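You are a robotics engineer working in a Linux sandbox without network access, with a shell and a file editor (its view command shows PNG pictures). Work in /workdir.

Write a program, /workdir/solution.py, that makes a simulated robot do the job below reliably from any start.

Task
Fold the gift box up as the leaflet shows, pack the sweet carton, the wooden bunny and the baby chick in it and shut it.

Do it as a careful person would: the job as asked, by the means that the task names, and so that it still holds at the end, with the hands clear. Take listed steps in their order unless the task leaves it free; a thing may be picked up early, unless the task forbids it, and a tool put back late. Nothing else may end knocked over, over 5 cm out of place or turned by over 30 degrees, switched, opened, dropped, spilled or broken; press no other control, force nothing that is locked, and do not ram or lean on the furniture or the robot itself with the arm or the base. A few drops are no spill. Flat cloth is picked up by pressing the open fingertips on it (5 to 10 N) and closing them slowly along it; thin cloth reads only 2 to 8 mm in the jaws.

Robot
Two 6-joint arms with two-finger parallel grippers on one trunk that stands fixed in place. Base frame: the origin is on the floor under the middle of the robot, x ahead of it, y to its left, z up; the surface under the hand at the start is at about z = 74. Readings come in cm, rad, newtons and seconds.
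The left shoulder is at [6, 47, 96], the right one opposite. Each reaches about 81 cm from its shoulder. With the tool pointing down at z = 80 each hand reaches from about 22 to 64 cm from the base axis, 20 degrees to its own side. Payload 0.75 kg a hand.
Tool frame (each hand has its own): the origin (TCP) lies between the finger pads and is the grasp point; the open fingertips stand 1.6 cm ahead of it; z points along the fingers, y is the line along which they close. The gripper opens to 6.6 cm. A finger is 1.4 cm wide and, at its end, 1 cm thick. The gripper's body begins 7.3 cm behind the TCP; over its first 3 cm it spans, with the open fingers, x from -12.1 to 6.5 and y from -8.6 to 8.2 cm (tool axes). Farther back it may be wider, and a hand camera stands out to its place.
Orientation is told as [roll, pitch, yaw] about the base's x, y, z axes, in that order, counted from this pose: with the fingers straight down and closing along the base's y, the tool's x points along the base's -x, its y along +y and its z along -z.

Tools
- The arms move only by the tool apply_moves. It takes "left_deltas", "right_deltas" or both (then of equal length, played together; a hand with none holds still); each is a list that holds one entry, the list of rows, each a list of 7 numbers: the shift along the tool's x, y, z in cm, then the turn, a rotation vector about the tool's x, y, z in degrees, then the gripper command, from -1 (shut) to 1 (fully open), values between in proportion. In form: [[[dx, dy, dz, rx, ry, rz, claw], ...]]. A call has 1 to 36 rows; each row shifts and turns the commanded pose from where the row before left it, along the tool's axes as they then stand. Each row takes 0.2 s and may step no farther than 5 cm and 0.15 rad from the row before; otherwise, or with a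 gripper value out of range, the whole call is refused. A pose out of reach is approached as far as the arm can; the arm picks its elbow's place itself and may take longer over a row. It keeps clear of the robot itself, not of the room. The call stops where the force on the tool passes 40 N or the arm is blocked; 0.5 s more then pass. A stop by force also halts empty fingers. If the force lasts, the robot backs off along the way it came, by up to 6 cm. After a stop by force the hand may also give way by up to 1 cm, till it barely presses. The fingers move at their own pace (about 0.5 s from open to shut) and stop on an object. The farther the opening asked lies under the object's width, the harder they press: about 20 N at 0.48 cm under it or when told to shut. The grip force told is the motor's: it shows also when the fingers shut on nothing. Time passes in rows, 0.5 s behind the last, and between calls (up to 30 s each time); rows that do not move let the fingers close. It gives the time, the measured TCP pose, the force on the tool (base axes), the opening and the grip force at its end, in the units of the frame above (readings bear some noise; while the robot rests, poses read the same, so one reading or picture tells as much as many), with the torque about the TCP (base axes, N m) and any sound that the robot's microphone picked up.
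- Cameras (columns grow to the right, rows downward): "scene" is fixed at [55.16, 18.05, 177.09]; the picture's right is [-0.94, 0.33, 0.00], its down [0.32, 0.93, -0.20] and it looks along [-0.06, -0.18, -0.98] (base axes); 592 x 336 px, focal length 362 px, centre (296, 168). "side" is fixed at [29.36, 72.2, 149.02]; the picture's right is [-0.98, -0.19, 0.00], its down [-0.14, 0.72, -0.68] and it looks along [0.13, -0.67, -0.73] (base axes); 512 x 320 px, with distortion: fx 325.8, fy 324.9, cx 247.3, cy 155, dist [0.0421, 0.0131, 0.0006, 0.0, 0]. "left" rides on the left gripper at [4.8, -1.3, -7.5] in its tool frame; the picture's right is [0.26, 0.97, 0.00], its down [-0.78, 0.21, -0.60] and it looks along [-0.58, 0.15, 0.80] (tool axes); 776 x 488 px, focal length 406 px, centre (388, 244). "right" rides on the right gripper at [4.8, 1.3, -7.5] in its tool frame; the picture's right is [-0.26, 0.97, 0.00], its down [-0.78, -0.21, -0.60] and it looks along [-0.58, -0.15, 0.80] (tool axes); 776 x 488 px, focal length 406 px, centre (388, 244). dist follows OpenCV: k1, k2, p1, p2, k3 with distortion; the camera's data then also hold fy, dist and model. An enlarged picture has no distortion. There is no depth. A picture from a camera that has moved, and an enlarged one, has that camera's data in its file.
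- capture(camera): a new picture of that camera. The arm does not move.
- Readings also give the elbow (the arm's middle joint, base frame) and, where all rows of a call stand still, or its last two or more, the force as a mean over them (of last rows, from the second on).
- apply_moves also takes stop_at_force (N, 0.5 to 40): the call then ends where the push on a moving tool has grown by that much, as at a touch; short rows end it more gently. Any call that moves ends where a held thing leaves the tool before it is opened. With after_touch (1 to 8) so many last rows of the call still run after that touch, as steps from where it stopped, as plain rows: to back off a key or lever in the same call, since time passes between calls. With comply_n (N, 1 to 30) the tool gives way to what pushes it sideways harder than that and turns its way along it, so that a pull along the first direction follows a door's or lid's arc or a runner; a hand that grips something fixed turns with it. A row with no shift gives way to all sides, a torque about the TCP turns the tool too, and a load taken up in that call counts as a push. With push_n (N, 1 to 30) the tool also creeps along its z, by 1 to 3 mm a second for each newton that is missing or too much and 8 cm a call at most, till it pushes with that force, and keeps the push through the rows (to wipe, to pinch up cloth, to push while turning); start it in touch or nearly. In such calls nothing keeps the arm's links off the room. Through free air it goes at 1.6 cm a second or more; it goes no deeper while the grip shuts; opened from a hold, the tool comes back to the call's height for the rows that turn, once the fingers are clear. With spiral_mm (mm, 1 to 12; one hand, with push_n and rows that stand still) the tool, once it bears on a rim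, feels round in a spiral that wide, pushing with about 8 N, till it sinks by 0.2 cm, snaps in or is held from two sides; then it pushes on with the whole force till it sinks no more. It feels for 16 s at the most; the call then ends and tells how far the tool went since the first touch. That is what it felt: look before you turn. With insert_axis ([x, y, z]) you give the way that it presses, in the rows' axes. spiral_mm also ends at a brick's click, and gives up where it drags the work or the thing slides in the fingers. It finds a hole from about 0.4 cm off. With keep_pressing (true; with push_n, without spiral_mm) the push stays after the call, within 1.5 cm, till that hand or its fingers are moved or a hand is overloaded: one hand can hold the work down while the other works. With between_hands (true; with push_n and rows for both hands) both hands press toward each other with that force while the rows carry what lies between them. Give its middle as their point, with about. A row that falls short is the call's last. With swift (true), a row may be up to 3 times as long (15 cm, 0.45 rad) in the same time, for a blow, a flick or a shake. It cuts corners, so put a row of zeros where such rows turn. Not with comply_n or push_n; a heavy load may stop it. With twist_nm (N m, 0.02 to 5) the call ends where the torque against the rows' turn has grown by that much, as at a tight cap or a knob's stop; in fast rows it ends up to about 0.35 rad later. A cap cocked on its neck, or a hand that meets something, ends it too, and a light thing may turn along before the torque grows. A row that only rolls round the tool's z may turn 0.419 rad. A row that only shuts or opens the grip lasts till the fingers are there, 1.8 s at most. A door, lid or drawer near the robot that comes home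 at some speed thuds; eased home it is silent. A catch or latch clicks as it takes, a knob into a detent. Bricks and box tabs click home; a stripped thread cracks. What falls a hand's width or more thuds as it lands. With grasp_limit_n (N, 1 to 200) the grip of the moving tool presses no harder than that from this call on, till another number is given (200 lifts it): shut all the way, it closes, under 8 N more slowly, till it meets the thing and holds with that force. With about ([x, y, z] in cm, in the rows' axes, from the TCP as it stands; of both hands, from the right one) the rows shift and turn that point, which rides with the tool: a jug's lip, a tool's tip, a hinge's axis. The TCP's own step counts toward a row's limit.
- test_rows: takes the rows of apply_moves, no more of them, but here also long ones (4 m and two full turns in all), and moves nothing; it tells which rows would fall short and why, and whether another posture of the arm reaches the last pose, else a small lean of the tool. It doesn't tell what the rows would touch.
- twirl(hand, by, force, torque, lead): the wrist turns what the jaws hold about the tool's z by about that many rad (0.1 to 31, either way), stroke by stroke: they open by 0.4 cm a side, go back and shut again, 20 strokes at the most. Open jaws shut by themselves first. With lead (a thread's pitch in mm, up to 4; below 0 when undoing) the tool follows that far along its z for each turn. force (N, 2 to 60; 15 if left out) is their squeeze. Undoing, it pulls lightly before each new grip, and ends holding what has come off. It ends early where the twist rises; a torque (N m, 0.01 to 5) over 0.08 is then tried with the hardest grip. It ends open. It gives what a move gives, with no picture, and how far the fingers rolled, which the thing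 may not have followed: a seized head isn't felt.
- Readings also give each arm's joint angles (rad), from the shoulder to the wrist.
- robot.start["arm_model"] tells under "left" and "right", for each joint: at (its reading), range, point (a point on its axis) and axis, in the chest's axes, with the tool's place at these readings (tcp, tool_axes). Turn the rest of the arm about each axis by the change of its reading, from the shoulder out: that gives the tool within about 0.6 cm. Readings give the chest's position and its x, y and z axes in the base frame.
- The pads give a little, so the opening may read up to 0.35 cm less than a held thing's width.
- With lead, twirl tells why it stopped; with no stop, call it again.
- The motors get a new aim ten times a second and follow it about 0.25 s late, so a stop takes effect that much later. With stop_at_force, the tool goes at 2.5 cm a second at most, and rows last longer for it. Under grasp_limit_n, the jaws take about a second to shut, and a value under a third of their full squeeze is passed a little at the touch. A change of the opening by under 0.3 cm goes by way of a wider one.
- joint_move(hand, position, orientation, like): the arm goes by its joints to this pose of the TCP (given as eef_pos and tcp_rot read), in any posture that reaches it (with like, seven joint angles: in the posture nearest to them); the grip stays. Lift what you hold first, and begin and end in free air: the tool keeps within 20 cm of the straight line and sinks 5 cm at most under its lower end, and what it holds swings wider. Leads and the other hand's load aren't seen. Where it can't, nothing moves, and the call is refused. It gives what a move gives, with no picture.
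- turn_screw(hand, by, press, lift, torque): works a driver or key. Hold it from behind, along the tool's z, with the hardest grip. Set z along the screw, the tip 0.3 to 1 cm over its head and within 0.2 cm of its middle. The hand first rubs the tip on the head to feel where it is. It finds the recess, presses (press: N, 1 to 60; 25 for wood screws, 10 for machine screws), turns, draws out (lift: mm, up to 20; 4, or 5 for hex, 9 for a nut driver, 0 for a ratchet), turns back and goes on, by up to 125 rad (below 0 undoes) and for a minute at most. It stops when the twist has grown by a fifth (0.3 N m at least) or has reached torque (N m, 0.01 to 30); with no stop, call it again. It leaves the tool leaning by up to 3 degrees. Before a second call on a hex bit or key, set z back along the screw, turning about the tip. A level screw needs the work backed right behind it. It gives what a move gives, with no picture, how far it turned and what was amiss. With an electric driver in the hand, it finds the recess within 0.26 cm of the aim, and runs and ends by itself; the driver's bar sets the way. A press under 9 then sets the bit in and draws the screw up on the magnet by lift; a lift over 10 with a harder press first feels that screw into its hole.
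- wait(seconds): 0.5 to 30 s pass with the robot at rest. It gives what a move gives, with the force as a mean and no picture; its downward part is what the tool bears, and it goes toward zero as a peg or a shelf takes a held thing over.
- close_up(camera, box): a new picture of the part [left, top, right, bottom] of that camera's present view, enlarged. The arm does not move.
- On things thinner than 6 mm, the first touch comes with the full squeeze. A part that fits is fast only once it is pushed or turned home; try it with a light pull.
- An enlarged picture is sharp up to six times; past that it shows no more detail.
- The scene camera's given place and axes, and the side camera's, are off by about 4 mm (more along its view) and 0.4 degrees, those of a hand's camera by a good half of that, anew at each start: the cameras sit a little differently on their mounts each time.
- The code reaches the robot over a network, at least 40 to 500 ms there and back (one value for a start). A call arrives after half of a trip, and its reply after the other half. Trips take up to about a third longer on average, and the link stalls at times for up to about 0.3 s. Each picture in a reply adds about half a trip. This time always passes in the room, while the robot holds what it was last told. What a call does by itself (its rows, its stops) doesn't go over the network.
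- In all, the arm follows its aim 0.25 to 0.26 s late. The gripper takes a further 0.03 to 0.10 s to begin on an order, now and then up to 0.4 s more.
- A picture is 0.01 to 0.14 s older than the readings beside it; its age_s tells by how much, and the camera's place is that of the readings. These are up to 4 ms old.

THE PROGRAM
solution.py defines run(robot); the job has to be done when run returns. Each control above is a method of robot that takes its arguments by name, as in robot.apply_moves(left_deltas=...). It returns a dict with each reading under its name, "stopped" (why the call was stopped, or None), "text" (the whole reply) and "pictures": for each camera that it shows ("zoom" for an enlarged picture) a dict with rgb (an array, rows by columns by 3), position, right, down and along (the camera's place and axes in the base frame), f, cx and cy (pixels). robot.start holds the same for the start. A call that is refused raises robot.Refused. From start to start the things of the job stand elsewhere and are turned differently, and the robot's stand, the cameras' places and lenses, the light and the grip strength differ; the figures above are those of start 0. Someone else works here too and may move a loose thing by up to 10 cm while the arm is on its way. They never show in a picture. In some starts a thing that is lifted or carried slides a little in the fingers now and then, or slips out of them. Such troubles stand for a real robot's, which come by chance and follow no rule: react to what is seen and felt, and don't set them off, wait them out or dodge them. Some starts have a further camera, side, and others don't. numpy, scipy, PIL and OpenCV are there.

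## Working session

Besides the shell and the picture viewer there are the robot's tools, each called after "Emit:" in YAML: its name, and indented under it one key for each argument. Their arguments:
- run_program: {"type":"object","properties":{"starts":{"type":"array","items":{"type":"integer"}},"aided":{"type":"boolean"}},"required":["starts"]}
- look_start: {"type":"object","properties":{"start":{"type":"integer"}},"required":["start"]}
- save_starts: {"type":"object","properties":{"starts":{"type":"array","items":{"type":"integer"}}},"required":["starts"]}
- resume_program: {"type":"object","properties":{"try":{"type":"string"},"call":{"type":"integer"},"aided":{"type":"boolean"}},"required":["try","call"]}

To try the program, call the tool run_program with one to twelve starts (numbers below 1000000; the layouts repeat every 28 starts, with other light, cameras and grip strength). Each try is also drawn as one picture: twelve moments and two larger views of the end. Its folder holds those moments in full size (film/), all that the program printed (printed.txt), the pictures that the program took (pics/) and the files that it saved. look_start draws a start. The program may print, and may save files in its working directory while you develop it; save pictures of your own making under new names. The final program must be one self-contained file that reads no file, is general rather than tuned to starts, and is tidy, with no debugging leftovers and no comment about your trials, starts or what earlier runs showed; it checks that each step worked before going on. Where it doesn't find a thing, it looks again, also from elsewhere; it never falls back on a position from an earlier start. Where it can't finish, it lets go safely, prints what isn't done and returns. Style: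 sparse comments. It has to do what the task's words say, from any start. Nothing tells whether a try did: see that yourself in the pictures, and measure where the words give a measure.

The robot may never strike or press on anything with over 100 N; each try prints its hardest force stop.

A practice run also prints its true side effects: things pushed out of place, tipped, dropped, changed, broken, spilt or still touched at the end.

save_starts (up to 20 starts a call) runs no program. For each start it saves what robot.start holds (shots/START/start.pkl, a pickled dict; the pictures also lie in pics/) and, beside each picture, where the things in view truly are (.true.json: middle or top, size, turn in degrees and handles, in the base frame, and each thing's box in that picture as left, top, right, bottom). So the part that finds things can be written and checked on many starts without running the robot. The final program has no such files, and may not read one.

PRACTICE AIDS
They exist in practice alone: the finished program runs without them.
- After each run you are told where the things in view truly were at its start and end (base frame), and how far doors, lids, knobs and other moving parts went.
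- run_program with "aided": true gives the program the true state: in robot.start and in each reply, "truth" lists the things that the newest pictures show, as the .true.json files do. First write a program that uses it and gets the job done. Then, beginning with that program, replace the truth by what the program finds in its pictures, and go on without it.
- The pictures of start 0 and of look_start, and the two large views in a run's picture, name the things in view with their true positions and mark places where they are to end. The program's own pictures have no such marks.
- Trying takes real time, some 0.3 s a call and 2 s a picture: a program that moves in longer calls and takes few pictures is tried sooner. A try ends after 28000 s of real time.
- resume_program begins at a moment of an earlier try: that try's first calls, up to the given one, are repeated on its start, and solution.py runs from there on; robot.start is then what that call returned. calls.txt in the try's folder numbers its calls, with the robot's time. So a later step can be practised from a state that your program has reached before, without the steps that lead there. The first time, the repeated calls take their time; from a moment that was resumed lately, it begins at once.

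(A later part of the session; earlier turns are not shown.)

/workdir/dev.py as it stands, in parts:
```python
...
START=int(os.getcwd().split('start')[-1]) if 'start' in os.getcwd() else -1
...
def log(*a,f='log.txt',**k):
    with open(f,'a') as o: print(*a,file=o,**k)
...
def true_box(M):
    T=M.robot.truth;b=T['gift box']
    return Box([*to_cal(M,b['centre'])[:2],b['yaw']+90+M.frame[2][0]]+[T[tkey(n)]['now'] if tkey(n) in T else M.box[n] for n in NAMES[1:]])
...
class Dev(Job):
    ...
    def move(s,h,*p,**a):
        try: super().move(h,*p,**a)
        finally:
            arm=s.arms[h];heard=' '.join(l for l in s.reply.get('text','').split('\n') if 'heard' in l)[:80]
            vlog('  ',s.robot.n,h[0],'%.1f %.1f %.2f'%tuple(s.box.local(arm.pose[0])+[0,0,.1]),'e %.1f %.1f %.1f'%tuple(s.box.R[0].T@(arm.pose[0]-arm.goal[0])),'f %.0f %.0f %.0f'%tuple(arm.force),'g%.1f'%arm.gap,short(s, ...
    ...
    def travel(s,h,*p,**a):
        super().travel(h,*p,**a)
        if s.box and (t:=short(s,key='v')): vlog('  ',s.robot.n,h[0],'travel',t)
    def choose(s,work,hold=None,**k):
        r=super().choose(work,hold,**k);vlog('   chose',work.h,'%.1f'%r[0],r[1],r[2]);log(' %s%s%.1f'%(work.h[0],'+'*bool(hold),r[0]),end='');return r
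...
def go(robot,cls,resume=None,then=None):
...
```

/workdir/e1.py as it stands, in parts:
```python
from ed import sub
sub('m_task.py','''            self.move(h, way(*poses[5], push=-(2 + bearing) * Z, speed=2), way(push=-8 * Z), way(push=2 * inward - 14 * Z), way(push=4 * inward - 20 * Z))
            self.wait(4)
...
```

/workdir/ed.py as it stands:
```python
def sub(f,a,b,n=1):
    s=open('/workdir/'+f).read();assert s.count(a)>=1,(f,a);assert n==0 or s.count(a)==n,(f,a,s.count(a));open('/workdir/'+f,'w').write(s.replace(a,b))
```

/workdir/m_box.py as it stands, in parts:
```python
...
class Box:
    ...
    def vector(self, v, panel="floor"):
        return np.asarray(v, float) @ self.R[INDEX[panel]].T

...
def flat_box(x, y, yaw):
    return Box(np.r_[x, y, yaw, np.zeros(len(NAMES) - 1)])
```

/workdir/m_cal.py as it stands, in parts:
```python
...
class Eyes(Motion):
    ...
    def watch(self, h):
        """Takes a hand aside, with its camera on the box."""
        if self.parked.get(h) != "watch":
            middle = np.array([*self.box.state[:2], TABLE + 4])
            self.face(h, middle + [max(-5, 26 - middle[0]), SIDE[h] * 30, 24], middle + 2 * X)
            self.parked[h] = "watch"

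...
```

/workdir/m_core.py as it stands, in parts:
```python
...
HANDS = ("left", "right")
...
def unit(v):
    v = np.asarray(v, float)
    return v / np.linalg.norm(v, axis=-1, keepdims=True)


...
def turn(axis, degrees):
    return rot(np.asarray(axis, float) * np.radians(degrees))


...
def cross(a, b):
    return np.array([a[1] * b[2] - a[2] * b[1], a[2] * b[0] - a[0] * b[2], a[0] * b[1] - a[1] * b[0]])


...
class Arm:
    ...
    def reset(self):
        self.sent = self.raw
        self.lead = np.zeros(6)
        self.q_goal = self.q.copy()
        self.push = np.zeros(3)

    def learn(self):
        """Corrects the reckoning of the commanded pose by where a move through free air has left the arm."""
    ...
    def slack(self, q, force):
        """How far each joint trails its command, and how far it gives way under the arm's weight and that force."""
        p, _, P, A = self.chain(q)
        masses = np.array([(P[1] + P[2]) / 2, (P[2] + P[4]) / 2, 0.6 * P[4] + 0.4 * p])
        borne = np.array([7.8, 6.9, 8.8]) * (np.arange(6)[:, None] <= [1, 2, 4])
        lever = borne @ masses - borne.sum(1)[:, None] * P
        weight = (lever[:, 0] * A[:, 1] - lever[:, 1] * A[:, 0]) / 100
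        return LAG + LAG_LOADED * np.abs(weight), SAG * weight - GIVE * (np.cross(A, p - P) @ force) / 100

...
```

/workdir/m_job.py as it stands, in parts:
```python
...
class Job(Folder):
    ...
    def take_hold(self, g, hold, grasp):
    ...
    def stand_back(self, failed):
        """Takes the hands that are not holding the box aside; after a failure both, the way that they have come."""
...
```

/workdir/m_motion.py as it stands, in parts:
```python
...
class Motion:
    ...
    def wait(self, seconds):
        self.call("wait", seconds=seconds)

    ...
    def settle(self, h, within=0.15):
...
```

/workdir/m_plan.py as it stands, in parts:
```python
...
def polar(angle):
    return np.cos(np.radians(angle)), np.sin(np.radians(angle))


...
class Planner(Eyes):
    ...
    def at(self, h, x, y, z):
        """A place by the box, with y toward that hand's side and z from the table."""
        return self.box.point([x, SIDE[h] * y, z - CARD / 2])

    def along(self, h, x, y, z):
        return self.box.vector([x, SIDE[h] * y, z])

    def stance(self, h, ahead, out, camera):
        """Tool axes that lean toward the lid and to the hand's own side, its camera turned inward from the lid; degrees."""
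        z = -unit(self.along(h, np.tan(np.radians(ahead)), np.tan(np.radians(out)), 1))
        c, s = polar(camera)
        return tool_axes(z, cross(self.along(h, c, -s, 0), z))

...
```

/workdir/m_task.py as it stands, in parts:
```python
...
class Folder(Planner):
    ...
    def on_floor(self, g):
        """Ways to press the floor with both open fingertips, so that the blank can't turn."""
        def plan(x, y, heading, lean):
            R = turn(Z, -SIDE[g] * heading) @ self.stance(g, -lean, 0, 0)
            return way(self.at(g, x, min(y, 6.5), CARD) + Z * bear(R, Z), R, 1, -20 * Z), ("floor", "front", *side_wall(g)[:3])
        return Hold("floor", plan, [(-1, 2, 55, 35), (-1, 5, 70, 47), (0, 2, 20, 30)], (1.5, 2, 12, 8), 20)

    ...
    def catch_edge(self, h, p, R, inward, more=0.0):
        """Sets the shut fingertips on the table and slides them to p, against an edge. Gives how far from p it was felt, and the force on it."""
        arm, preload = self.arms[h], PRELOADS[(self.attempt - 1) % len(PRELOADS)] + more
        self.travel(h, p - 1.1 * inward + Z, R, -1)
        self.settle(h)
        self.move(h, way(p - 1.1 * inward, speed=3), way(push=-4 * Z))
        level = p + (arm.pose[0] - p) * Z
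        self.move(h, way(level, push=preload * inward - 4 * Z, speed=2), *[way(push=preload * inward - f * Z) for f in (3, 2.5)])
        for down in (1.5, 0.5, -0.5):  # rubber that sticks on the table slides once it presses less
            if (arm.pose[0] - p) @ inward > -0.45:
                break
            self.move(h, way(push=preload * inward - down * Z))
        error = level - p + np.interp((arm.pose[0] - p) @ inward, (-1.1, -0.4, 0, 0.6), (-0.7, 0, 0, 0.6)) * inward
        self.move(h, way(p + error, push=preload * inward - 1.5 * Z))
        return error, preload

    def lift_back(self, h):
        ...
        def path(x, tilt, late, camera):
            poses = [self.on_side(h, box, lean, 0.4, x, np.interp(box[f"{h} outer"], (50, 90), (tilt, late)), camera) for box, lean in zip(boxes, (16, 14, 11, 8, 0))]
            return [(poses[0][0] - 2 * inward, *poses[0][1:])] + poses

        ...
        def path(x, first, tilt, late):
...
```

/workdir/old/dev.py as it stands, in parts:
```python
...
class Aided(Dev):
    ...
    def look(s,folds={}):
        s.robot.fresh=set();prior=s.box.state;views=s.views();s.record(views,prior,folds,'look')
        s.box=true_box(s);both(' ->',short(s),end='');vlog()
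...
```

```bash
cd /workdir; cat ed.py; cat > e9.py <<'E'
from ed import sub
sub('m_core.py','''        self.push = np.zeros(3)

    def learn''','''        self.push, self.twist = np.zeros(3), 0.0

    def learn''')
sub('m_core.py','''and how far it gives way under the arm's weight and that force."""''','''and how far it gives way under the arm's weight, that force and the hand's twist."""''')
sub('m_core.py','''GIVE * (np.cross(A, p - P) @ force) / 100''','''GIVE * (np.cross(A, p - P) @ force / 100 + self.twist * A[:, 2])''')
sub('m_task.py','''        self.travel(h, p - 1.1 * inward + Z, R, -1)
        self.settle(h)
        self.move(h, way(p - 1.1 * inward, speed=3), way(push=-4 * Z))
        level = p + (arm.pose[0] - p) * Z
        self.move(h, way(level, push=preload * inward - 4 * Z, speed=2), *[way(push=preload * inward - f * Z) for f in (3, 2.5)])
        for down in (1.5, 0.5, -0.5):  # rubber that sticks on the table slides once it presses less
            if (arm.pose[0] - p) @ inward > -0.45:
                break
            self.move(h, way(push=preload * inward - down * Z))
        error = level - p + np.interp((arm.pose[0] - p) @ inward, (-1.1, -0.4, 0, 0.6), (-0.7, 0, 0, 0.6)) * inward
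        self.move(h, way(p + error, push=preload * inward - 1.5 * Z))
        return error, preload
''','''        self.travel(h, p - 0.8 * inward + Z, R, -1)
        self.settle(h)
        self.move(h, way(p - 0.8 * inward, speed=3), way(push=-4 * Z), way(push=-9 * Z))
        level, down = p + (arm.pose[0] - p) * Z, 2.5
        self.move(h, way(level - 0.8 * inward, push=-3 * Z), way(level, push=preload * inward - 4 * Z, speed=2), *[way(push=preload * inward - f * Z) for f in (3, down)])
        for _ in range(5):
            stuck, hovering = (arm.pose[0] - p) @ inward < -0.4, arm.pose[0][2] > level[2] + 0.06
            if not (stuck or hovering):
                break
            down += 3 if hovering else -1.2  # rubber that sticks on the table slides once it presses less
            self.move(h, way(push=preload * inward - down * Z))
        error = level - p + np.interp((arm.pose[0] - p) @ inward, (-1.1, -0.4, 0, 0.6), (-0.7, 0, 0, 0.6)) * inward
        self.move(h, way(p + error, push=preload * inward - max(down - 1, 1.5) * Z))
        return error, preload

    def brace(self, g, twist):
        """Has the holding hand twist the blank about the upright with that many N m."""
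        arm = self.arms[g]
        arm.twist = twist
        self.move(g, way(push=arm.push))
''')
E
python3 e9.py
cat > p9.py <<'E'
from dev import *
VAR=[(4.6,0),(4.2,1),(3.0,1),(5.5,1),(3.0,0)]
def trial(M,h,tilt,P,tw,full=False):
    g=OTHER[h];M.box=flat_box(*true_box(M).state[:3]);box=M.box;y0=box.state[2]
    inward,ahead=M.along(h,0,-1,0),box.vector(X)
    def pose(a):
        c,s=polar(a);ce,se=polar(a+min(a/4,3))
        R=turn(box.vector([ce,0,se]),-SIDE[h]*np.interp(a,(0,2,10,20,36),(-4,9,14,16,35)))@M.stance(h,-tilt,0,0)
        return M.at(h,WIDE+17.7*c,7.84,17.7*s)-R[:,1]*np.sign(R[:,1]@inward)+0.7*R[:,0]*np.sign(R[:,0]@ahead),R
    def st():
        t=true_box(M);return '%.0f/%.0f y%.1f'%(t['back'],t['lid'],t.state[2]-y0)
    def mom():
        m=np.array(M.reply[g+'_moment']);c=M.arms[g].pose[1][:,1];return 'm%.1f/%.1f'%(m@unit(cross(c,Z)),m[2])
    M.attempt=1;log('\n P%.1f tw%d'%(P,tw),mom(),end=' ')
    n=M.robot.n;error,P=M.catch_edge(h,*pose(0),inward,P-3.6);log('c%d'%(M.robot.n-n),st(),mom(),end=' | ')
    if tw:
        M.brace(g,-cross(pose(0)[0]-M.arms[g].pose[0],P*inward)[2]/100*0.85);log(st(),mom(),end=' | ')
    arc=lambda *A:[way(pose(a)[0]+error,pose(a)[1],push=P*inward,speed=12) for a in A]
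    M.move(h,*arc(.5,1.2,2,3,6,10,15,19));log(st(),mom(),end=' | ')
    if full:
        for A in((25,30),(35,40,44)):
            M.move(h,*arc(*A));log(st(),end=' ');M.wait(2.5);log(st(),end=' | ')
        M.move(h,*arc(40,35,30))
        last=30
    else:
        M.wait(2);log(st(),end=' ');M.wait(2);log(st(),end=' | ');M.move(h,*arc(15,10,6));last=6
    if tw: M.brace(g,0)
    M.move(h,way(),way(arc(last)[0][0]-2.5*inward+Z));log('end',st(),end='')
def probe(M):
    ch=[]
    for step in map(M.lift_back,HANDS):
        ch.append((*M.choose(step,step.hold),step))
        if ch[-1][0]>.6: break
    room,option,grasp,step=max(ch,key=lambda c:c[0]);h=step.h;log(option,grasp,end='')
    M.watch(h);M.take_hold(OTHER[h],step.hold,grasp);M.look({})
    for i in range(6):
        try: trial(M,h,option[0],*VAR[(i+START)%5 if i<5 else START%2],full=i==5)
        except Failed as e:
            log('FAILED',str(e)[:50],end='');M.stand_back(True);M.look({});M.take_hold(OTHER[h],M.on_floor(OTHER[h]),grasp)
E
cat > solution.py <<'E'
import sys;sys.path.insert(0,'/workdir')
from p9 import *
def run(robot): go(robot,Aided,then=probe)
E
python3 -c "print([(n,n%28) for n in (1003,1031,1059,13,24,3,30,1017,1024,50,1006,1015)])"
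```

```text
def sub(f,a,b,n=1):
    s=open('/workdir/'+f).read();assert s.count(a)>=1,(f,a);assert n==0 or s.count(a)==n,(f,a,s.count(a));open('/workdir/'+f,'w').write(s.replace(a,b))
[(1003, 23), (1031, 23), (1059, 23), (13, 13), (24, 24), (3, 3), (30, 2), (1017, 9), (1024, 16), (50, 22), (1006, 26), (1015, 7)]
```

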